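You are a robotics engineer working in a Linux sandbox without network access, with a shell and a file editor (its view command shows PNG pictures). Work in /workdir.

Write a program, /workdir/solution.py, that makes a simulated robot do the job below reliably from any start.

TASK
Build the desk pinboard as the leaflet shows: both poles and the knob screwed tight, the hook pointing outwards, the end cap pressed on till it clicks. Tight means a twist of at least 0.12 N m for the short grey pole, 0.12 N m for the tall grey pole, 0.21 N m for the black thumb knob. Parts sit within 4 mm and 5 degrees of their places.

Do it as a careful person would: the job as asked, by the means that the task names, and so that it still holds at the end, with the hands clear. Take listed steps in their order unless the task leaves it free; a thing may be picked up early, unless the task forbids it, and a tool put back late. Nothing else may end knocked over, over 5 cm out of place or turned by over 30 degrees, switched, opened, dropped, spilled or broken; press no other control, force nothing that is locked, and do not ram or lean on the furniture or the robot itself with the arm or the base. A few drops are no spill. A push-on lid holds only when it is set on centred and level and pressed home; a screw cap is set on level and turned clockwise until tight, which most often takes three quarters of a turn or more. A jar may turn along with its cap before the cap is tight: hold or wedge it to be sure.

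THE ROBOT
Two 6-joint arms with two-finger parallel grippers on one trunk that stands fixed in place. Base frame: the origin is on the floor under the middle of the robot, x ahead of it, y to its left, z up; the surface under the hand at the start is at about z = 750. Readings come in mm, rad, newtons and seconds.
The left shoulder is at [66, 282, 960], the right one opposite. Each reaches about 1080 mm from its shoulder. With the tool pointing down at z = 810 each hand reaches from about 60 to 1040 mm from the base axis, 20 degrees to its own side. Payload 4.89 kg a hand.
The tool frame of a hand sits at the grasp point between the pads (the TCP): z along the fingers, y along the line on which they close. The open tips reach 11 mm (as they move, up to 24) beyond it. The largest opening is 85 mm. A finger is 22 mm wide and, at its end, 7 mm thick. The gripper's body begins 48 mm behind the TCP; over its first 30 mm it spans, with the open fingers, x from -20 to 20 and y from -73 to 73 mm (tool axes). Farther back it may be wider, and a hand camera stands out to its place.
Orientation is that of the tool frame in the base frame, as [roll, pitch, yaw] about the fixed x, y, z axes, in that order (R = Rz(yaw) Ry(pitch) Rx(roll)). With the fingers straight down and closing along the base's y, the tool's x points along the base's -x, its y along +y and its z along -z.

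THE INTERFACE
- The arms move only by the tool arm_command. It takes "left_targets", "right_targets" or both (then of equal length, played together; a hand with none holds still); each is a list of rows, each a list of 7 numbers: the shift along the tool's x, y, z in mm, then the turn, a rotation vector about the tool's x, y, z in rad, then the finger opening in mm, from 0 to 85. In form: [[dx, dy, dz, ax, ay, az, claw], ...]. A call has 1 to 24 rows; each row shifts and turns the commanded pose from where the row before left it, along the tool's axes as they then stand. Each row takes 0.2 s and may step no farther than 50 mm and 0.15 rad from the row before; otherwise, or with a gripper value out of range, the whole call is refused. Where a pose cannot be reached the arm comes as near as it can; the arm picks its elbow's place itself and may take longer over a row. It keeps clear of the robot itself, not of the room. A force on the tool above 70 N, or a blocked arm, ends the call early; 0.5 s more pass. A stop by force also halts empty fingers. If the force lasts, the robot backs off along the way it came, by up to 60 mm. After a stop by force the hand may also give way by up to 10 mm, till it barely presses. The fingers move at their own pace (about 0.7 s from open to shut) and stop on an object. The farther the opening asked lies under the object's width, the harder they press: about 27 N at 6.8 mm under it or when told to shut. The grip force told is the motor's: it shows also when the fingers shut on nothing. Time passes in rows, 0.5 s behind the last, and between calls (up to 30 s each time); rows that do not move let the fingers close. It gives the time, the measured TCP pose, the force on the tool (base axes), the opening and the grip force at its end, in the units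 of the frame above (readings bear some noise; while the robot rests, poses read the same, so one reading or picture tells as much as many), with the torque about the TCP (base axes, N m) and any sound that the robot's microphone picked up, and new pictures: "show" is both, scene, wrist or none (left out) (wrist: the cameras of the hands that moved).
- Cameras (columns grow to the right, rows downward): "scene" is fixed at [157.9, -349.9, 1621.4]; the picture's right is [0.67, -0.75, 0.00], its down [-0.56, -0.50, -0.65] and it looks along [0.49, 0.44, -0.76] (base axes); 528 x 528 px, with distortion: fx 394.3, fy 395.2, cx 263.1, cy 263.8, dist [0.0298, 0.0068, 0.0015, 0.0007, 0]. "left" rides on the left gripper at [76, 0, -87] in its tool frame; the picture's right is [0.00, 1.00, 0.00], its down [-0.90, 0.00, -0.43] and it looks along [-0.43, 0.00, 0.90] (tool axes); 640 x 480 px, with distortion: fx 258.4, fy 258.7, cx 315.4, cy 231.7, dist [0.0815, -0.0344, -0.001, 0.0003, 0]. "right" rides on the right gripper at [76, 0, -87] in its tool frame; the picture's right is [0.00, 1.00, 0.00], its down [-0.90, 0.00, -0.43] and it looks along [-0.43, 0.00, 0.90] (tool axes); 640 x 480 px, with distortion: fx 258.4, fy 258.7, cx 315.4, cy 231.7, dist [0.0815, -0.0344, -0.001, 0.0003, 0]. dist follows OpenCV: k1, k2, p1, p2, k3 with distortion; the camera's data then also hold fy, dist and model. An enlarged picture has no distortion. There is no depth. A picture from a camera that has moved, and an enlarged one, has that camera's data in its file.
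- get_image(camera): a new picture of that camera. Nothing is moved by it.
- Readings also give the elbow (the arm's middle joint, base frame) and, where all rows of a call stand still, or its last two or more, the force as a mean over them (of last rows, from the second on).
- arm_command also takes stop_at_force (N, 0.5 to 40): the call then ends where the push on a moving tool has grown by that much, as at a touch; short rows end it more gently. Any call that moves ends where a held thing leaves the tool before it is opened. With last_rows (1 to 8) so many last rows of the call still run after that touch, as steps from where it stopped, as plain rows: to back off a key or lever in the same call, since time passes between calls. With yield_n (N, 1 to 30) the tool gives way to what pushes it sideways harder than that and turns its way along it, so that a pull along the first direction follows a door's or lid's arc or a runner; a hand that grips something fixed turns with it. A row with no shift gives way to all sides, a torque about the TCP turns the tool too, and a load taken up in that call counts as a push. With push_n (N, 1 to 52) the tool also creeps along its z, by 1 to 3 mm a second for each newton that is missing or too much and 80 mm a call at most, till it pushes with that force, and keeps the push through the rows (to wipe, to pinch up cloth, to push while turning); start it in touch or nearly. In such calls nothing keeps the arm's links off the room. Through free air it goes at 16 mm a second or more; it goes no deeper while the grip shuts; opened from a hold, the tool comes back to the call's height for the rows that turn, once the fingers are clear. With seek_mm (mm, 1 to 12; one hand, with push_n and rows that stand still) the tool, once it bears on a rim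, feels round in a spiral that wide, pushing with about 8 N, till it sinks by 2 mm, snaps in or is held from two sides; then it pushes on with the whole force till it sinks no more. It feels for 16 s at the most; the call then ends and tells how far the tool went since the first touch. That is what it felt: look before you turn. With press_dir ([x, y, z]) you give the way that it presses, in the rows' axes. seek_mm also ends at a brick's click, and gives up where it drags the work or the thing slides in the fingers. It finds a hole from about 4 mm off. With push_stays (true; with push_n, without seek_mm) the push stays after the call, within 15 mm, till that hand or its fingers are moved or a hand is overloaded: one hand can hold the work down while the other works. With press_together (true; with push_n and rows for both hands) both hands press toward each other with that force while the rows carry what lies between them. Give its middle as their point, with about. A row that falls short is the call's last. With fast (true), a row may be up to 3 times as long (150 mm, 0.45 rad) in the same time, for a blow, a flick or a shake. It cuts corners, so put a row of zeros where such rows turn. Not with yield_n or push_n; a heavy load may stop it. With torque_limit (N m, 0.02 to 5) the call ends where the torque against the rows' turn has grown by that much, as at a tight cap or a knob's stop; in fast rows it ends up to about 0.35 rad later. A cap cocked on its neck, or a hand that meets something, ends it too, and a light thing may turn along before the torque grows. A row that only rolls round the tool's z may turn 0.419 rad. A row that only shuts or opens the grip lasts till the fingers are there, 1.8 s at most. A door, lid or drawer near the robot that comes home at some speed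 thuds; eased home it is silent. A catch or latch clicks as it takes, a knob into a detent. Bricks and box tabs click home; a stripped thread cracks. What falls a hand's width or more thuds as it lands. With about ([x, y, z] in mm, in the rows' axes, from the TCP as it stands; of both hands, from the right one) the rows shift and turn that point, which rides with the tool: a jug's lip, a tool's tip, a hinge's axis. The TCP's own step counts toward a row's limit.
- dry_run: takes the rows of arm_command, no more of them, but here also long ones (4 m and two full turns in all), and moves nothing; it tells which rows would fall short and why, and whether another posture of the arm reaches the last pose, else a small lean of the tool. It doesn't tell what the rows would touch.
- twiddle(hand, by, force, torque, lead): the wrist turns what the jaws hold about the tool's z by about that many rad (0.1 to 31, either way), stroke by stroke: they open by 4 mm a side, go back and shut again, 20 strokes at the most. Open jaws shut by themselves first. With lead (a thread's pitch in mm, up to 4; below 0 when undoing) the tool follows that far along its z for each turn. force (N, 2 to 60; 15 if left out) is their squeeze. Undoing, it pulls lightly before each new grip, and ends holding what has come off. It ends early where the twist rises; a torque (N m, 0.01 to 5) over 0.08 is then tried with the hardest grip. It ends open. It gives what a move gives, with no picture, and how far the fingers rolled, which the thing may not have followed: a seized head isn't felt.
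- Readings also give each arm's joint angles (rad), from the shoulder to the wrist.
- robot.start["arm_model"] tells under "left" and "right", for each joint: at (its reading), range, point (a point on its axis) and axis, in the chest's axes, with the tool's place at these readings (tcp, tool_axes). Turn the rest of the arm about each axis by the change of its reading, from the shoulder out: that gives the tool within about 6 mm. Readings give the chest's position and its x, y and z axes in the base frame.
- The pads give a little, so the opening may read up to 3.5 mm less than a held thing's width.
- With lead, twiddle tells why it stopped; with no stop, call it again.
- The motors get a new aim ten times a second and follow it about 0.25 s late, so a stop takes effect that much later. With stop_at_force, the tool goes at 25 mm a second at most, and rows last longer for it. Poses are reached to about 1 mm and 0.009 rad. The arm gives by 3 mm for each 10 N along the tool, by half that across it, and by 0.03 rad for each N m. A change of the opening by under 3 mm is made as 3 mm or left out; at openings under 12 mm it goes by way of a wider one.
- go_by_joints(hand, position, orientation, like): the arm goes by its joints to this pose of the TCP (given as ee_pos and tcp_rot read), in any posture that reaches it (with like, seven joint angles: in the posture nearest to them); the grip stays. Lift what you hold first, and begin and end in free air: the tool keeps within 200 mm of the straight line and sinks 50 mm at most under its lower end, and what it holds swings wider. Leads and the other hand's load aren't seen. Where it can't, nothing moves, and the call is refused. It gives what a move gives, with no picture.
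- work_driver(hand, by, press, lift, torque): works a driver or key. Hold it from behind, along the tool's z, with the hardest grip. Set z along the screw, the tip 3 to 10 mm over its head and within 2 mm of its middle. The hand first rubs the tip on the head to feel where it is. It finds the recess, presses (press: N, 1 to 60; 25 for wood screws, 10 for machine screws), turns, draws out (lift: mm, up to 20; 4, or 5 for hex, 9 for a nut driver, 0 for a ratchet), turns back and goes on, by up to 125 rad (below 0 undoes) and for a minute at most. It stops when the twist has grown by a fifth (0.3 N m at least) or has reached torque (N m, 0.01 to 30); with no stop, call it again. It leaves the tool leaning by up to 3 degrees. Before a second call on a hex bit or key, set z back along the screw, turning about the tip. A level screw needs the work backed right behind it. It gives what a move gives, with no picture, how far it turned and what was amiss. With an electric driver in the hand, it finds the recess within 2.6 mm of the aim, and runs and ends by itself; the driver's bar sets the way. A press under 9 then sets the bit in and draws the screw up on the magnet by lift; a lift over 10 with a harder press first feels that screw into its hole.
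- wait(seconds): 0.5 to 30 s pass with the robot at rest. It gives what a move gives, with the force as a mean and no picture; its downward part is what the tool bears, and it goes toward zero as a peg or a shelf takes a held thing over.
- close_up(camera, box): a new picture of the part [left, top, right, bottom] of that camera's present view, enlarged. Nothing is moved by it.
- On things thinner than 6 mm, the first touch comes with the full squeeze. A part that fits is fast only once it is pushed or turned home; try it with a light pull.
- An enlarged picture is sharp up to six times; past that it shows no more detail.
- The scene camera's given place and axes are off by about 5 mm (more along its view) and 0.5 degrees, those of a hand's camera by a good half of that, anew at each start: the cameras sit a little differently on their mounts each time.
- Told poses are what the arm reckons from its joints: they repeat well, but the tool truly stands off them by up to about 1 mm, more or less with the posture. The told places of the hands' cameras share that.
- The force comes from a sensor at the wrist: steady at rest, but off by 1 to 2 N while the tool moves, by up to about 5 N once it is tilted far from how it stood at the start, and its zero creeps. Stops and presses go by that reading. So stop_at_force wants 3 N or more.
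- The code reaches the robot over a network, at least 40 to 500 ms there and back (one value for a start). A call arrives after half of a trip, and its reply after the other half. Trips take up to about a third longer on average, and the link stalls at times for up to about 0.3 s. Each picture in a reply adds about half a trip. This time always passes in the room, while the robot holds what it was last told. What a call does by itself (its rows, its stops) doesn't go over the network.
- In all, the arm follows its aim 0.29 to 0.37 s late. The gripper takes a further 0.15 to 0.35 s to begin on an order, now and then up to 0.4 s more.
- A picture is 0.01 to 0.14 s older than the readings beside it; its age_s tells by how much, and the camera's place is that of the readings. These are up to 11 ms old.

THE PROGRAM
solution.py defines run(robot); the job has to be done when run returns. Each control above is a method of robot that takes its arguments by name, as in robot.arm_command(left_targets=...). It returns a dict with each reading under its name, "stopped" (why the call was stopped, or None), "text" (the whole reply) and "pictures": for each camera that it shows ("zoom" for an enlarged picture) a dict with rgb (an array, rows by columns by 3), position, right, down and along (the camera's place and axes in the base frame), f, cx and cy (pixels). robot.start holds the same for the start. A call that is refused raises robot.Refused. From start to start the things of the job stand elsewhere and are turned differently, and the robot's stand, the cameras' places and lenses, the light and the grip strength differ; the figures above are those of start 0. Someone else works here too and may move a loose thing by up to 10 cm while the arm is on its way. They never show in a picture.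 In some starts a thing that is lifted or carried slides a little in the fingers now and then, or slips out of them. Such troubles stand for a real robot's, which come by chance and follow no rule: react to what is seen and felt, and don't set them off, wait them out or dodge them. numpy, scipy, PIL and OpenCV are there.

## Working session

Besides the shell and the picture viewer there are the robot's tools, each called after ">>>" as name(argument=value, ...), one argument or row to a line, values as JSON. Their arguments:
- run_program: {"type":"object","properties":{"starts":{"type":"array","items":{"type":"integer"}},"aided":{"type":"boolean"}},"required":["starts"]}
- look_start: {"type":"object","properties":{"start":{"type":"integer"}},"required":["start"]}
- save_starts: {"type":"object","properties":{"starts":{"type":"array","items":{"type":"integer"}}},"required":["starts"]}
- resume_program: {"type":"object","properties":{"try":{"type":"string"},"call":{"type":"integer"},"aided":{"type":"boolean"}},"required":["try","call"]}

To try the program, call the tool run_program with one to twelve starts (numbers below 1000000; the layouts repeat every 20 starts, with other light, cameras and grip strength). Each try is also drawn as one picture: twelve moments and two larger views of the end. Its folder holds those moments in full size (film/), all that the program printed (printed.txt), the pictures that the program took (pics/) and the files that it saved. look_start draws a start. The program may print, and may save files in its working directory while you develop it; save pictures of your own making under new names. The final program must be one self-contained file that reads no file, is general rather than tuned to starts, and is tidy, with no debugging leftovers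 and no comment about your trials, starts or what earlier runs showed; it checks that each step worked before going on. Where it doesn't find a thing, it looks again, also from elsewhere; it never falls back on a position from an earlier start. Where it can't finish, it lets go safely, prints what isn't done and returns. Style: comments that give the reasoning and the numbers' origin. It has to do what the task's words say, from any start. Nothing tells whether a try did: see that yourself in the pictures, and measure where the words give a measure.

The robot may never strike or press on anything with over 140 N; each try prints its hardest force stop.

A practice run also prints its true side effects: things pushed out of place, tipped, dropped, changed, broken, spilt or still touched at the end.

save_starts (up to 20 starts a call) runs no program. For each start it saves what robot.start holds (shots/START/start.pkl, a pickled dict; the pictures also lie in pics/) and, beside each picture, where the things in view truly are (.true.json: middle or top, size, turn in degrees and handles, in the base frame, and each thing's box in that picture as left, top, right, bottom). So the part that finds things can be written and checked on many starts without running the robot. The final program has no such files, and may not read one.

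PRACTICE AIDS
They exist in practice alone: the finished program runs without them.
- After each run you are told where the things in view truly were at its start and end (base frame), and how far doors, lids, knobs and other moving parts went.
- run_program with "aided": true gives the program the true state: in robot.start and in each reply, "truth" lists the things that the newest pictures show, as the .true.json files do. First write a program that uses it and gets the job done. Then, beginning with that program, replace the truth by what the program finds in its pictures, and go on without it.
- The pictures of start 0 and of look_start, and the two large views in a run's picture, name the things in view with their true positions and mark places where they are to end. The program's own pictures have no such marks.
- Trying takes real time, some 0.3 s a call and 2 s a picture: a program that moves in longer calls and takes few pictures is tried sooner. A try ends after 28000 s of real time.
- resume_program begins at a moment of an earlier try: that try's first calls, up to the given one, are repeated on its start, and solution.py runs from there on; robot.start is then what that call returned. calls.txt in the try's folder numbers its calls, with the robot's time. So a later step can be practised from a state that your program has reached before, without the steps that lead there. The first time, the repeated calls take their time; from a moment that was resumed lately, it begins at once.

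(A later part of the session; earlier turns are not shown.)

```bash
cd /workdir && ls && wc -l src/*.py && cat build.sh && cat src/10_geometry.py src/20_parts.py
```

```text
build.sh
dev
pics
runs
shots
solution.py
src
start0
tab.py
   232 src/10_geometry.py
    78 src/20_parts.py
   185 src/25_kit.py
   250 src/30_fit.py
   209 src/40_arm.py
   217 src/45_scan.py
   141 src/50_plan.py
   185 src/55_desk.py
   208 src/58_survey.py
    82 src/62_witness.py
   121 src/65_fork.py
   518 src/70_build.py
  2426 total
#!/bin/sh
# usage: build.sh [extra files]; concatenates the sources (and extras) into solution.py
cd /workdir; cat src/*.py "$@" > solution.py; python3 -c "import ast;ast.parse(open('solution.py').read())"
import math
from collections import namedtuple
from contextlib import suppress
from copy import copy
from functools import lru_cache, partial
from itertools import combinations, islice, product

import cv2
import numpy as np
from scipy.ndimage import uniform_filter
from scipy.spatial.distance import cdist
from scipy.spatial.transform import Rotation

# ======================================================================================
# Frames. Lengths are in mm, angles in rad; a pose is a 4 x 4 matrix.
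# ======================================================================================

UP = np.array([0.0, 0.0, 1.0])
DOWN = np.diag([-1.0, 1.0, -1.0])   # tool: fingers down, camera on the robot's side
TABLE = 750.0                       # height of the desk top, from the task


def turn(x=0.0, y=0.0, z=0.0):
    """The rotation matrix of the rotation vector (x, y, z)."""
    return cv2.Rodrigues(np.array([x, y, z], float))[0]


def frame(place=(0, 0, 0), axes=None):
    pose = np.eye(4)
    pose[:3, 3] = place
    if axes is not None:
        pose[:3, :3] = axes
    return pose


inverse = np.linalg.inv


def apply(pose, points):
    return np.asarray(points, float) @ pose[:3, :3].T + pose[:3, 3]


def shifted(pose, by):
    return frame(by) @ pose


def raised(pose, by):
    return shifted(pose, by * UP)


def backed(tool, by):
    """A tool's pose this far out of its grip: straight up if the pads close level, else in their plane."""
    slope = tool[2, 1]
    return shifted(tool, by * unit(UP - slope * tool[:3, 1] - abs(slope) * tool[:3, 2]))


def twist(step):
    """The pose that shifts by step[:3] and turns by step[3:]."""
    return frame(step[:3], turn(*step[3:]))


def rotvec(axes):
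    return Rotation.from_matrix(axes).as_rotvec()


def heading(pose):
    return math.atan2(pose[1, 0], pose[0, 0])


def unit(vector):
    return vector / np.linalg.norm(vector, axis=-1, keepdims=True)


# ======================================================================================
# Solids: every thing is a few boxes and upright tubes in a frame of its own.
# ======================================================================================

class Box:
    def __init__(self, xs, ys, zs, colour=None, edges=True):
        self.low, self.high = np.sort(np.array([xs, ys, zs], float), axis=1).T
        self.colour, self.edges = colour, edges

    def distance(self, points):
        """Signed distance of the points from the solid."""
        over = np.maximum(self.low - points, points - self.high)
        return np.linalg.norm(np.maximum(over, 0), axis=-1) + np.minimum(over.max(-1), 0)

    def blocks(self, points, rays):
        """Whether the solid lies on the way from each point to point + ray."""
        rays = np.where(np.abs(rays) < 1e-9, 1e-9, rays)
        a, b = (self.low - points) / rays, (self.high - points) / rays
        return np.maximum(np.minimum(a, b).max(-1), 0) < np.minimum(np.maximum(a, b).min(-1), 1)

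    def outline(self, eye, step):
        """Points on the edges that may show in a picture, each with the edge's direction."""
        for axis in range(3):
            i, j = (axis + 1) % 3, (axis + 2) % 3
            for a in (self.low[i], self.high[i]):
                for b in (self.low[j], self.high[j]):
                    start, end = self.low.copy(), self.high.copy()
                    start[i] = end[i] = a
                    start[j] = end[j] = b
                    yield line_points(start, end, step)

    def skin(self, step):
        """Points all over the surface, about step apart."""
        ticks = (np.linspace(a, b, math.ceil((b - a) / step) + 1) for a, b in zip(self.low, self.high))
        points = np.array(list(product(*ticks)))
        return points[self.distance(points) > -1e-6]


class Tube:
    def __init__(self, radius, zs, colour=None, bore=0.0, at=(0, 0), edges=True):
        self.low = np.array([*np.subtract(at, radius), zs[0]], float)
        self.high = np.array([*np.add(at, radius), zs[1]], float)
        self.radius, self.bore, self.colour, self.edges = radius, bore, colour, edges

    @property
    def at(self):
        return self.low[:2] + self.radius

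    def distance(self, points):
        r = np.linalg.norm(points[..., :2] - self.at, axis=-1)
        across = np.maximum(r - self.radius, self.bore - r) if self.bore else r - self.radius
        along = np.maximum(self.low[2] - points[..., 2], points[..., 2] - self.high[2])
        return (np.hypot(np.maximum(across, 0), np.maximum(along, 0))
                + np.minimum(np.maximum(across, along), 0))

    def blocks(self, points, rays):
        start, way = points[:, :2] - self.at, rays[:, :2]
        square = (way ** 2).sum(-1) + 1e-12
        nearest = -(start * way).sum(-1) / square
        miss = (start ** 2).sum(-1) - nearest ** 2 * square
        half, half_bore = (np.sqrt(np.maximum(r * r - miss, 0) / square)
                           for r in (self.radius, self.bore))
        rise = np.where(np.abs(rays[:, 2]) < 1e-9, 1e-9, rays[:, 2])
        a, b = (self.low[2] - points[:, 2]) / rise, (self.high[2] - points[:, 2]) / rise
        first = np.maximum(np.maximum(np.minimum(a, b), nearest - half), 0)
        last = np.minimum(np.minimum(np.maximum(a, b), nearest + half), 1)
        through_bore = (first >= nearest - half_bore) & (last <= nearest + half_bore)
        return (first < last) & ~through_bore

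    def outline(self, eye, step):
        for radius in filter(None, (self.radius, self.bore)):
            count = max(12, int(2 * math.pi * radius / step))
            angle = np.arange(count) * 2 * math.pi / count
            out = np.c_[np.cos(angle), np.sin(angle), np.zeros(count)]
            for z in (self.low[2], self.high[2]):
                yield out * radius + [*self.at, z], np.cross(UP, out)
        to_eye = eye[:2] - self.at
        if np.linalg.norm(to_eye) > 1.5 * self.radius:
            for side in (-1, 1):
                angle = (math.atan2(to_eye[1], to_eye[0])
                         + side * math.acos(self.radius / np.linalg.norm(to_eye)))
                x, y = self.at + self.radius * np.array([math.cos(angle), math.sin(angle)])
                yield line_points(np.array([x, y, self.low[2]]),
                                  np.array([x, y, self.high[2]]), step)

    def skin(self, step):
        angles = np.linspace(0, 2 * math.pi, max(8, int(2 * math.pi * self.radius / step)), False)
        levels = np.linspace(self.low[2], self.high[2], math.ceil((self.high - self.low)[2] / step) + 1)
        return np.array([[*(self.at + self.radius * np.array([math.cos(a), math.sin(a)])), z]
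                         for a, z in product(angles, levels)])


class Balls:
    """A chain of balls, for an arm's links."""

    def __init__(self, centres, radii):
        self.centres, self.radii = centres, radii
        self.low, self.high = (centres - radii[:, None]).min(0), (centres + radii[:, None]).max(0)

    def distance(self, points):
        return (cdist(points, self.centres) - self.radii).min(1)

    def blocks(self, points, rays):
        to_centres = self.centres - points[:, None]
        shares = np.clip(np.einsum("ijk,ik->ij", to_centres, rays) / (rays ** 2).sum(1)[:, None], 0, 1)
        return (np.linalg.norm(to_centres - shares[..., None] * rays[:, None], axis=2) < self.radii).any(1)


def line_points(start, end, step):
    """Points along a line, none within 2 mm of its ends, where corners are rounded."""
    length = np.linalg.norm(end - start)
    along = np.linspace(2, length - 2, int(max(length - 4, 0) / step))
    way = (end - start) / max(length, 1e-9)
    return start + along[:, None] * way, np.tile(way, (len(along), 1))


def moved(solid, by):
    solid = copy(solid)
    solid.low, solid.high = solid.low + by, solid.high + by
    return solid


def hull(solids):
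    """The box round all the solids."""
    return Box(*zip(np.min([s.low for s in solids], 0), np.max([s.high for s in solids], 0)))


def cube(middle, reach):
    """The corners of a cube."""
    return middle + reach * np.array(list(product((-1, 1), repeat=3)))


def skin(solids, step):
    return np.vstack([solid.skin(step) for solid in solids])


def gaps(points, radii, bodies, within):
    """The room between balls at the points and each body, a (pose, solids) pair, near them."""
    result = [within]
    for pose, solids in bodies:
        local = apply(inverse(pose), points)
        near = hull(solids).distance(local) - radii < within
        if near.any():
            result.append(min((solid.distance(local[near]) - radii[near]).min() for solid in solids))
    return np.minimum(result, within)


def hidden(points, eye, bodies):
    """Which points one of the bodies hides from the eye."""
    rays = eye - points
    points = points + 0.4 * unit(rays)   # off the surface that they lie on
    result = np.zeros(len(points), bool)
    for pose, solids in bodies:
        local, local_rays = apply(inverse(pose), points), rays @ pose[:3, :3]
        if len(solids) == 1 or hull(solids).blocks(local, local_rays).any():
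            for solid in solids:
                result |= solid.blocks(local, local_rays)
    return result


# ======================================================================================
# The kit, as measured in calibrated close-ups. The base's frame is the pinboard's: its
# origin lies on the desk midway between the studs, x runs from the short pole to the tall
# one and y to the back. The other parts have their origin under their holes.
# ======================================================================================

STUD = 135.0   # half the distance between the studs


def stud(x, foot, top):
    """An M6 stud with its chamfered end."""
    return [Tube(3, (foot, top - 0.6), at=(x, 0)), Tube(2.4, (top - 0.01, top), at=(x, 0))]


def pole(length):
    """A pole of 16 mm, chamfered to 11 mm at its top, with the threaded hole in its foot."""
    return [Tube(8, (0, length - 3), "grey"), Tube(5.5, (length - 0.01, length)), Tube(3.3, (0, 0.01))]


# Only the base's upper edges count: the lower ones drown in its shadow.
BASE = [Box((-159.7, 159.7), (-73, 26.4), (0, 13.6), "slate", edges=False),
        Box((-159.7, 159.7), (-73, 26.4), (13.59, 13.6)),
        *stud(-STUD, 14, 31), *stud(STUD, 14, 31)]
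LEDGE = [Box((-150, 150), (-14.9, 14.9), (0, 3.9), "cream"),
         Tube(4, (3.99, 4), at=(-STUD, 0)), Tube(5, (3.99, 4), at=(STUD, 0)),
         Box((-116, -55), (-67.2, -14.9), (0, 3.9), "cream"),
         Tube(24, (4, 14), "cream", bore=21, at=(-88, -41)),
         Box((-54.8, 114.8), (-62.9, -15.3), (0, 19.6), "cream")]
SHORT_POLE = pole(145)
TALL_POLE = pole(187.5) + stud(0, 187.5, 201.5)
PANEL = [Box((-119, 119), (-6, 6), (0, 119.5), "cream", edges=False),   # its edges are rounded
         Box((-114.6, 114.6), (-6.05, 6.05), (6, 113.8), "pink"),
         *(Tube(12.5, zs, "cream", bore=8.6, at=(x, 0))
           for x in (-STUD, STUD) for zs in ((0, 18), (102, 120)))]
SPACER = [Tube(12, (0, 45.2), "purple", bore=8.6)]
HOOK = [Tube(13.5, (0, 15), "black", bore=8.6),
        Box((-59.7, -12), (-6.3, 6.3), (0.5, 7.1), "black"),
        Box((-59.7, -53.8), (-6.3, 6.3), (7.1, 21.1), "black")]
CAP = [Tube(11.9, (0, 16.8), "cream", bore=8.2), Tube(8.8, (12, 19.5), "cream", edges=False)]
SHELF = [Tube(60, (0, 8), "wood", bore=8.6), Tube(15, (8, 23), "cream", bore=8.6)]
KNOB = [Tube(15.7, (6.2, 18.2), "black"), Tube(11, (0, 6.2), "black"),
        Tube(9, (18.2, 20.5), "black", edges=False)]
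CUP = [Tube(20, (2, 62), "teal", bore=17), Tube(17, (0, 3), "teal", edges=False)]


# What else stands on the desk. The leaflet is a board that leans back by 0.31 rad on a foot.
POLE_BLOCK = [Box((-60, 60), (-30, 30), (0, 36), "wood")]
PANEL_REST = [Box((-76, 76), (-28, 28), (0, 28), "wood")]
LEAFLET = [Box((-210, 210), (0, 0.01), (0, 305)), Box((-210, 210), (0, 4), (0, 200), "cream", edges=False),
           Box((-210, 210), (4, 130), (0, 45), edges=False)]
WIPER = [Box((-52, 52), (-22, 22), (0, 21), "blue")]
CARDS = [Box((-38, 38), (-25, 25), (0, 20), "yellow")]


def tip_reach(opening):
    """How far the finger tips stand beyond the TCP: 24 mm when shut, 11 mm when open.

    The fingers swing on links of 57 mm, which stand straight at an opening of 12 mm.
    """
    return 24.2 - 57 + math.sqrt(57 ** 2 - (opening / 2 - 6) ** 2)


def gripper(opening):
    """The gripper's solids in the tool's frame, as the other hand's camera shows them."""
    half, tip = opening / 2, tip_reach(opening)
    solids = [Tube(39, (-190, -98)), Box((-20, 20), (-42, 42), (-100, -48)),
              Box((-56, -30), (-19, 19), (-122, -80))]
    for side in (-1, 1):
        solids += [Box((-11, 11), (side * half, side * (half + 7.5)), (tip - 38, tip)),
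                   Box((-11, 11), (side * half, side * (half + 14)), (tip - 38, tip - 8)),
                   Box((-14, 14), (side * half, side * (half + 30)), (tip - 54, tip - 40)),
                   Box((-20, 20), (side * min(half, 0.55 * half + 3), side * (0.45 * half + 54)),
                       (-98, tip - 50))]
    return solids


CAMERA_HOUSING = Box((38, 98), (-14, 14), (-125, -82))
```

```bash
cd /workdir && cat src/25_kit.py src/30_fit.py
```

```text
UPRIGHT = np.eye(4)
IN_HOLDER = frame((0, 0, 6))   # the block and the rest carry poles and panel 6 mm over the desk
ALL_ROUND = np.radians(range(0, 360, 10))
POLES = (SHORT_POLE, TALL_POLE)


class Thing:
    """Something on the desk; its pose is None till it has been found.

    rests: the ways in which it is set out on the desk. yaws: how it may be turned then.
    """

    def __init__(self, name, solids, spins=1, rests=(UPRIGHT,), yaws=ALL_ROUND):
        self.name, self.solids, self.rests, self.yaws, self.pose = name, solids, rests, yaws, None
        self.astray = False   # whether it may have fallen, and lie anyhow
        self.hull = hull(solids)
        self.middle, self.size = (self.hull.low + self.hull.high) / 2, self.hull.high - self.hull.low
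        # The turns about its z that leave it looking the same.
        self.spins = [frame(axes=turn(z=2 * math.pi * k / spins)) for k in range(spins)]
        self.round = spins > 2

    @property
    def body(self):
        return self.pose, self.solids

    def bulk(self):
        return self.size[0] * self.size[1], self.size[2]

    def yaw_shows(self, pose):
        return not self.round or abs(pose[2, 2]) < 0.9

    def centred(self, place, axes):
        """Its pose with its middle at this place."""
        return frame(place - axes @ self.middle, axes)

    def lowest(self, pose):
        return apply(pose, skin(self.solids, 4))[:, 2].min()

    def reversed(self, pose):
        """The pose after half a turn about the upright through its middle."""
        return self.centred(apply(pose, self.middle), turn(z=math.pi) @ pose[:3, :3])

    def upended(self, pose):
        """The pose with its top and its foot swapped."""
        return pose @ self.centred(self.middle, turn(x=math.pi))


def bystanders():
    """What stands on the desk beside the kit. Leaflets are set up to be read from the front."""
    leaflets = [Thing("leaflet", LEAFLET, 1, [frame(axes=turn(x=-0.31))], np.radians(range(-120, -59, 5)))
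                for _ in range(2)]
    return leaflets + [Thing("wiper", WIPER, 2), Thing("cards", CARDS, 2)]


# A way to hold a part: the pads close on `width` mm, about the upright line through (x, y),
# with their ends no lower than `floor`. At heading 0 they close along the part's y.
Hold = namedtuple("Hold", "x y floor width heading")

# Where a part meets the end of a pole or stud: the point of the part that has to be lined
# up, and how high over its place the part is then.
Gate = namedtuple("Gate", "point height")


class Part(Thing):
    """place: its origin on the pinboard. twist: what the task calls tight, in N m.
    proud: how high over its place it may come to rest before it is screwed or pressed home.
    sight: how high over its first gate it waits, so that the rim under it stays in view.
    mouth: the height and the radius of a hole that tells its two ends apart."""

    def __init__(self, name, solids, place, gates, holds, spins=24, twist=0.0, proud=0.0, sight=25.0, mouth=None):
        super().__init__(name, solids, spins)
        self.place, self.holds, self.twist, self.proud, self.mouth = frame(place), holds, twist, proud, mouth
        self.gates = gates if isinstance(gates, list) else [Gate((0, 0, 0), gates)]
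        self.over = self.gates[0].height + sight
        self.fits = self.spins if self.round else self.spins[:1]
        if solids in POLES + (PANEL,):
            self.rests = [] if self.round else [IN_HOLDER]   # the poles are looked for in their block
        if solids in (SPACER, PANEL):   # their ends are alike
            self.spins = self.spins + [self.upended(spin) for spin in self.spins]
        # How it may be tipped after a fall. The knob also rests on both its rims, at 0.9 rad.
        self.tips = ([turn(y=angle) for angle in (0, math.pi / 2, math.pi, 0.9)] if self.round
                     else [turn(x=k * math.pi / 2) for k in range(4)])

    def fallen(self):
        """A large part that leans on something by up to 60 degrees can still be held as usual."""
        return self.pose[2, 2] < (0.5 if self.solids in (LEDGE, PANEL, SHELF) else 0.9)

    def fitting(self, pose):
        """This pose, and all that would do as well."""
        return [pose @ spin for spin in self.fits]

    def rims(self, goal):
        """The middles of the rims that the part first goes over, when its place is the goal."""
        gate = self.gates[0]
        points = [(-STUD, 0, 0), (STUD, 0, 0)] if self.solids is LEDGE else [gate.point]
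        return apply(raised(goal, gate.height), points)

    def lookalikes(self, pose):
        """The poses that look much like this one from afar."""
        if self.solids in POLES:
            return [end @ frame(along * UP) for end in (pose, self.upended(pose)) for along in (0, -20, 20)]
        if self.solids in (LEDGE, PANEL):   # a slender part shows how it runs
            turns = [pose[:3, :3] @ turn(z=end) @ tip for end in (0, math.pi) for tip in self.tips]
        else:
            turns = [turn(z=yaw) @ tip for tip in self.tips for yaw in ALL_ROUND[::3 if self.yaw_shows(tip) else 36]]
        return [self.centred(apply(pose, self.middle), axes) for axes in turns]

    def pinches(self):
        """The lines along which the pads can close on the fallen part: a point, a direction, the width."""
        axes, length = self.pose[:3, :3], self.size[2]
        if self.solids is HOOK:
            return zip([(-23.1, 0, 7.5), (0, 0, 7.5), (0, 0, 7.5)], axes.T, (73.2, 27, 15))
        if self.solids is PANEL:   # it is too broad for the jaws, but one of its rings is not
            return [((STUD, 0, 111), axes[:, 2], 18)]
        if self.solids in (LEDGE, SHELF):
            return []
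        across, body = unit(np.cross(UP, axes[:, 2]) + 0.01 * axes[:, 1]), self.solids[0]
        # Where the part lies against something, 8 mm of the pads' width will do.
        heights = [0.57 * length, body.low[2] - 3, body.high[2] + 3]
        heights += [share * length for share in (0.2, 0.38, 0.8) if length > 40]
        lines = [((0, 0, height), across, self.holds[0].width) for height in heights]
        return lines + [(self.middle + aside * across @ axes, axes[:, 2], length)
                        for aside in (0, -8, 8) if length < 70]

    def grips(self):
        """(cost, width, the tool's pose in the part's frame) for all ways to grip the part as it lies.

        A part that is to be screwed is best held along its axis, since it needs no new grip then.
        A fallen one can be stood up by a hand that leans one way as it takes it, and then the other way.
        """
        if not self.fallen():
            for hold, lean in product(self.holds, LEANS):
                yield abs(lean) * (3 if self.twist else 1), hold.width, grip_pose(hold, lean)
            return
        ground = max(self.lowest(self.pose), TABLE) + 1.5
        for point, way, width in self.pinches():
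            if abs(way[2]) < 0.75:
                level = unit(np.cross(way, UP))
                line = frame(apply(self.pose, point), np.array([level, way, np.cross(level, way)]).T)
                depths = {min(depth, line[2, 3] - ground) for depth in (12, 6)}
                # Deep in the pads and just over its middle, a part is held most safely.
                price = np.linalg.norm(point - self.middle * [1, 1, 1.14]) / self.size.max() + abs(way[2])
                for depth, side, lean in product(depths, (0, math.pi), LEANS):
                    grip = grip_pose(Hold(0, 0, -depth, width, side), lean)
                    yield price + (12 - depth) / 30, width, inverse(self.pose) @ line @ grip


LEANS = np.radians([0, 10, -10, 20, -20, 30, -30, 40, -40, 50, -50])


def kit():
    """The parts in the leaflet's order."""
    half, quarter = math.pi, math.pi / 2
    hook_holds = [Hold(0, 0, 2.5, 27, side + off) for side in (0, half) for off in (0, -0.35, 0.35)]
    hook_holds += [Hold(-23.1, 0, 2.5, 73.2, side) for side in (quarter, -quarter)]
    rings = [Gate((STUD, 0, 0), 187.5), Gate((-STUD, 0, 0), 145),
             Gate((STUD, 0, 102), 85.5), Gate((-STUD, 0, 102), 43)]
    return [
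        # The ledge's holes have 1 and 2 mm of play, so it is lined up at a third of the way between them.
        Part("ledge", LEDGE, (0, 0, 14), [Gate((-STUD / 3, 0, 0), 17)],
             [Hold(0, -39, 6, 48, 0), Hold(30, -39, 6, 48, half)], 1, sight=55),
        Part("short pole", SHORT_POLE, (-STUD, 0, 18), 13, [Hold(0, 0, 115, 16, 0)], twist=0.12, proud=7,
             mouth=(0, 3.3)),
        Part("tall pole", TALL_POLE, (STUD, 0, 18), 13, [Hold(0, 0, 158, 16, 0)], twist=0.12, proud=7),
        Part("panel", PANEL, (0, 0, 18), rings, [Hold(0, 0, 88, 12, side) for side in (0, half)], 2),
        Part("spacer", SPACER, (STUD, 0, 138), 67.5, [Hold(0, 0, 20, 24, 0)]),
        Part("hook", HOOK, (-STUD, 0, 138), 25, hook_holds, 1),
        Part("end cap", CAP, (-STUD, 0, 154), 9, [Hold(0, 0, 3, 24, 0)], proud=5, mouth=(0, 8.2)),
        Part("shelf", SHELF, (STUD, 0, 183), 22.5, [Hold(0, 0, 10, 30, 0)]),
        Part("knob", KNOB, (STUD, 0, 206), 13.5, [Hold(0, 0, 4, 31, 0)], twist=0.21, proud=7),
        Part("cup", CUP, (-88, -41, 18), 10, [Hold(0, 0, 34, 40, 0)], mouth=(62, 17)),
    ]


def grip_pose(hold, lean):
    """The tool's pose in the part's frame; it leans about the line on which the pads close."""
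    axes = turn(z=hold.heading) @ DOWN @ turn(y=lean)
    tip = tip_reach(hold.width)
    # A leaning pad is shifted toward its low corner, so that it still covers a low part.
    on_line = np.array([-8 * math.sin(lean), 0, tip - 6])
    low_corner = np.array([-11 * np.sign(math.sin(lean)), 0, tip])
    return frame((*(np.array([hold.x, hold.y]) - (axes @ on_line)[:2]),
                  hold.floor - (axes @ low_corner)[2]), axes)

# ======================================================================================
# Pictures, and fitting a thing's edges to them
# ======================================================================================

def camera_pose(picture):
    axes = np.array([picture["right"], picture["down"], picture["along"]]).T
    return frame(picture["position"], Rotation.from_matrix(axes).as_matrix())


class View:
    """An enlarged picture (these have no distortion) and the place of its camera."""

    def __init__(self, picture, hand, mount, screens):
        self.rgb, self.hand = np.asarray(picture["rgb"]), hand
        self.f, self.centre = picture["f"], np.array([picture["cx"], picture["cy"]])
        self.told = camera_pose(picture)
        self.pose = self.told @ mount
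        self.screens = screens   # bodies that may be in the way, such as the fingers
        self._slopes = {}

    @property
    def eye(self):
        return self.pose[:3, 3]

    def behind(self, bodies):
        """The same view, with these bodies in the way as well."""
        view = copy(self)
        view.screens = self.screens + bodies
        return view

    def moved(self, by):
        """The same view, taken to be from a slightly different place."""
        view = copy(self)
        view.pose = by @ self.pose
        return view

    def project(self, points):
        local = (points - self.eye) @ self.pose[:3, :3]
        return self.f * local[..., :2] / np.maximum(local[..., 2:], 1.0) + self.centre

    def shows(self, points, margin=4):
        pixels = self.project(points)
        size = np.array(self.rgb.shape[1::-1])
        inside = ((pixels > margin) & (pixels < size - 1 - margin)).all(-1)
        return inside & ~hidden(points, self.eye, self.screens)

    def scale(self, point):
        """Pixels to the mm at this point."""
        return self.f / max((point - self.eye) @ self.pose[:3, 2], 20.0)

    def edge_strength(self, pixels, normals, blur):
        """The colour step across edges with these normals, along one row of pixels each."""
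        if blur not in self._slopes:
            smooth = cv2.GaussianBlur(self.rgb.astype(np.float32), (0, 0), blur)
            gain = 2.5 * math.hypot(blur, 1) / 8   # so that a clean step reads as its height
            images = [smooth] + [cv2.Sobel(smooth, -1, *axis, scale=gain) for axis in ((1, 0), (0, 1))]
            self._slopes[blur] = [np.int16(np.rint(64 * image)) for image in images]   # half the memory
        level, dx, dy = (sample(image, pixels) / np.float32(64) for image in self._slopes[blur])
        nx, ny = normals[:, 0, None, None], normals[:, 1, None, None]
        across, along = (np.sqrt((slope ** 2).mean(-1))
                         for slope in (dx * nx + dy * ny, dy * nx - dx * ny))
        # As a share of the brightness there, an edge is as strong in the shade as in the light.
        return np.maximum(across - along, 0) / (level.mean((1, 2))[:, None] + 20)


def sample(image, pixels):
    pixels = pixels.astype(np.float32)
    return cv2.remap(image, pixels[..., 0], pixels[..., 1], cv2.INTER_LINEAR,
                     borderMode=cv2.BORDER_REPLICATE)


class Edges:
    """The points on a thing's edges that one view should show, for a guess of its pose."""

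    def __init__(self, view, solids, pose, spacing=5):
        self.view = view
        self.scale = view.scale(apply(pose, (solids[0].low + solids[0].high) / 2))
        eye = apply(inverse(pose), view.eye)
        pieces = [piece for solid in solids if solid.edges
                  for piece in solid.outline(eye, max(spacing / self.scale, 0.7))]
        local, ways = (np.vstack(column) for column in zip(*pieces))
        seen = ~hidden(local, eye, [(np.eye(4), solids)]) & view.shows(apply(pose, local))
        self.local = local[seen]
        self.pixels = view.project(apply(pose, self.local))
        ways = view.project(apply(pose, self.local + 0.1 * ways[seen])) - self.pixels
        self.normals = unit(ways[:, ::-1] * [1, -1] + 1e-12)

    def __len__(self):
        return len(self.local)

    def slopes(self, pose_of, values):
        """How far each point moves across its edge, in pixels, for each of the values."""
        columns = []
        for step in 1e-4 * np.eye(len(values)):
            moved = self.view.project(apply(pose_of(values + step), self.local))
            columns.append(((moved - self.pixels) * self.normals).sum(-1) / 1e-4)
        return np.array(columns).T

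    def profile(self, reach, blur):
        """Edge strength along each point's normal, and the offsets that it was read at."""
        offsets = np.arange(-math.ceil(reach) - 1, math.ceil(reach) + 1.1, 0.5)
        pixels = self.pixels[:, None] + offsets[:, None] * self.normals[:, None]
        return self.view.edge_strength(pixels, self.normals, blur), offsets

    def match(self, reach):
        """The offset to the likeliest edge within reach pixels, and a weight for it."""
        strength, offsets = self.profile(reach, 1.2)
        before, here, after = strength[:, :-2], strength[:, 1:-1], strength[:, 2:]
        peaks = np.where((here >= before) & (here > after), clear_edge(here), 0)
        best = (peaks * np.exp(-(offsets[1:-1] / reach) ** 2)).argmax(1)
        a, b, c, weight = (m[np.arange(len(self)), best] for m in (before, here, after, peaks))
        return offsets[best + 1] + 0.25 * (c - a) / np.maximum(2 * b - a - c, 1e-6), weight


def clear_edge(strength):
    """0 for grain (steps of 1 or 2 %), toward 1 for a clear edge (from about 10 %)."""
    return strength ** 2 / (strength ** 2 + 0.05 ** 2)


class Fit(namedtuple("Fit", "pose support count")):
    @property
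    def evidence(self):
        """Edges that are found speak for the pose, missing ones against it; 0.4 is found by chance."""
        return (self.support - 0.4) * self.count


def fit(solids, guess, views, spread, about=None):
    """Move a thing from the guess till its edges lie on those in the views.

    spread: how far off the guess may be, in three shifts and three turns along the axes
    of the frame `about` (the room's axes at the thing's origin if left out). The result's
    support is the share of the `count` edge points in view that found an edge.
    """
    about = frame(guess[:3, 3]) if about is None else about
    spread = np.array(spread, float)
    free = np.eye(6)[spread > 0] * spread
    rest = inverse(about) @ guess

    def pose_of(values):
        return about @ twist(values @ free) @ rest

    def edges_at(values, spacing=5):
        found = (Edges(view, solids, pose_of(values), spacing) for view in views)
        return [edges for edges in found if len(edges) > 3]

    values = np.zeros(len(free))
    for share in (1, 0.25):   # the search is linear, so it is made again round its first result
        values = values + share * coarse_search(
            edges_at(values, 8), lambda step: pose_of(values + share * step), len(free))
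    for reach_mm, reach_px in ((1.5, 4), (1.0, 3), (0.6, 2.5), (0.4, 2), (0.4, 2)):
        normal, pull = np.eye(len(free)), -values
        for edges in edges_at(values):
            reach = max(reach_mm * edges.scale, reach_px)
            offset, weight = edges.match(reach)
            slopes = edges.slopes(pose_of, values)
            # Neighbouring points share their errors, so each counts as good to 3 pixels.
            weight = weight / (1 + (2 * offset / reach) ** 2) / 3 ** 2
            normal += slopes.T @ (slopes * weight[:, None])
            pull += slopes.T @ (offset * weight)
        values = values + np.linalg.solve(normal, pull)
    hits = []
    for edges in edges_at(values):
        tolerance = max(0.5 * edges.scale, 1.5)
        offset, weight = edges.match(tolerance)
        hits.extend(weight * (np.abs(offset) < tolerance))
    return Fit(pose_of(values), float(np.mean(hits)) if hits else 0.0, len(hits))


def coarse_search(all_edges, pose_of, size):
    """Try many poses within the spread, so that no edge locks on to its neighbour."""
    values = np.zeros(size)
    tables = []
    for edges in all_edges:
        slopes = edges.slopes(pose_of, values)
        reach = min(np.abs(slopes).sum(1).max(), 150)
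        blur = float(np.clip(round(0.5 * edges.scale), 1.2, 3))
        strength, offsets = edges.profile(reach, blur)
        tables.append((slopes, clear_edge(strength), offsets))
    if not tables:
        return values
    random = np.random.default_rng(0)
    trials = np.vstack([values, random.uniform(-1, 1, (3000, size)), random.normal(0, 0.25, (1000, size))])
    for scatter in (0.2, 0.1, 0.05, 0.025, 0):
        score = 0
        for slopes, clear, offsets in tables:
            index = np.rint((trials @ slopes.T - offsets[0]) * 2).astype(int)
            score = score + clear[np.arange(len(clear)), np.clip(index, 0, len(offsets) - 1)].sum(1)
        best = trials[np.argsort(-score * (1 - 0.03 * (trials ** 2).mean(1)))[:50]]
        trials = np.vstack([best, (best + random.normal(0, scatter, (25, 50, size))).reshape(-1, size)])
    return best[0]


def mouth_seen(part, pose, views):
    """Over 0 if the views show a hole where this pose has the part's mouth, under 0 if they show none.

    A hole is darker than its rim by 0.4 to 0.8 (as a logarithm), a closed end by about 0.1.
    """
    height, radius = part.mouth
    circle = np.c_[np.cos(ALL_ROUND), np.sin(ALL_ROUND), 0 * ALL_ROUND]
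    votes = []
    for view in views:
        hole, rim = (apply(pose, circle * r + height * UP) for r in (radius - 1.8, radius + 1.5))
        facing = unit(view.eye - rim.mean(0)) @ pose[:3, 2] * (1 if height else -1)
        shown = view.shows(rim)
        if facing > 0.2 and shown.mean() > 0.6:
            level = np.log(view.rgb.mean(2, dtype=np.float32) + 8)
            inside, outside = sample(level, view.project(np.array([hole, rim])[:, shown]))
            votes.append(facing * (np.median(outside - inside) - 0.3))
    return sum(votes)


def calibrate(solids, pose, views, mount):
    """Find how a hand's camera truly sits, from views of one thing at several wrist turns.

    Turning the wrist swings the camera round the tool's true axis, which shows where that
    axis lies in the camera's frame; the thing's known size gives the distance. Returns the
    mount's correction, the thing's pose and the remaining error in pixels.
    """
    # The mount is off by about 3 mm and 0.3 degrees; the arm's reckoning tilts the desk a bit.
    spread = np.array([3, 3, 3, 0.006, 0.006, 0.006, 10, 10, 0.01, 0.002, 0.002, 0.05])
    matches = []
    for view in views:
        own = fit(solids, pose, [view], (8, 8, 3, 0.004, 0.004, 0.03))
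        edges = Edges(view, solids, own.pose)
        offset, weight = edges.match(2.5)
        matches.append((view, edges, edges.pixels + offset[:, None] * edges.normals, weight))

    def poses_of(values):
        step = values * spread
        return twist(step[:6]), frame(pose[:3, 3]) @ twist(step[6:]) @ frame(axes=pose[:3, :3])

    def errors(values):
        correction, thing = poses_of(values)
        result = []
        for view, edges, found, _ in matches:
            view.pose = view.told @ mount @ correction
            result.append(((view.project(apply(thing, edges.local)) - found) * edges.normals).sum(1))
        return np.concatenate(result)

    values, weight = np.zeros(12), np.concatenate([match[3] for match in matches])
    for tolerance in (20, 5, 1, 1, 1):
        error = errors(values)
        slopes = np.array([errors(values + step) - error for step in 1e-4 * np.eye(12)]).T / 1e-4
        weighted = slopes.T * weight / (1 + (error / tolerance) ** 2) / 3 ** 2
        values -= np.linalg.solve(weighted @ slopes + np.eye(12), weighted @ error + values)
    error = np.abs(errors(values))
    correction, thing = poses_of(values)
    return mount @ correction, thing, float(np.median(error[weight > 0.5]))
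```

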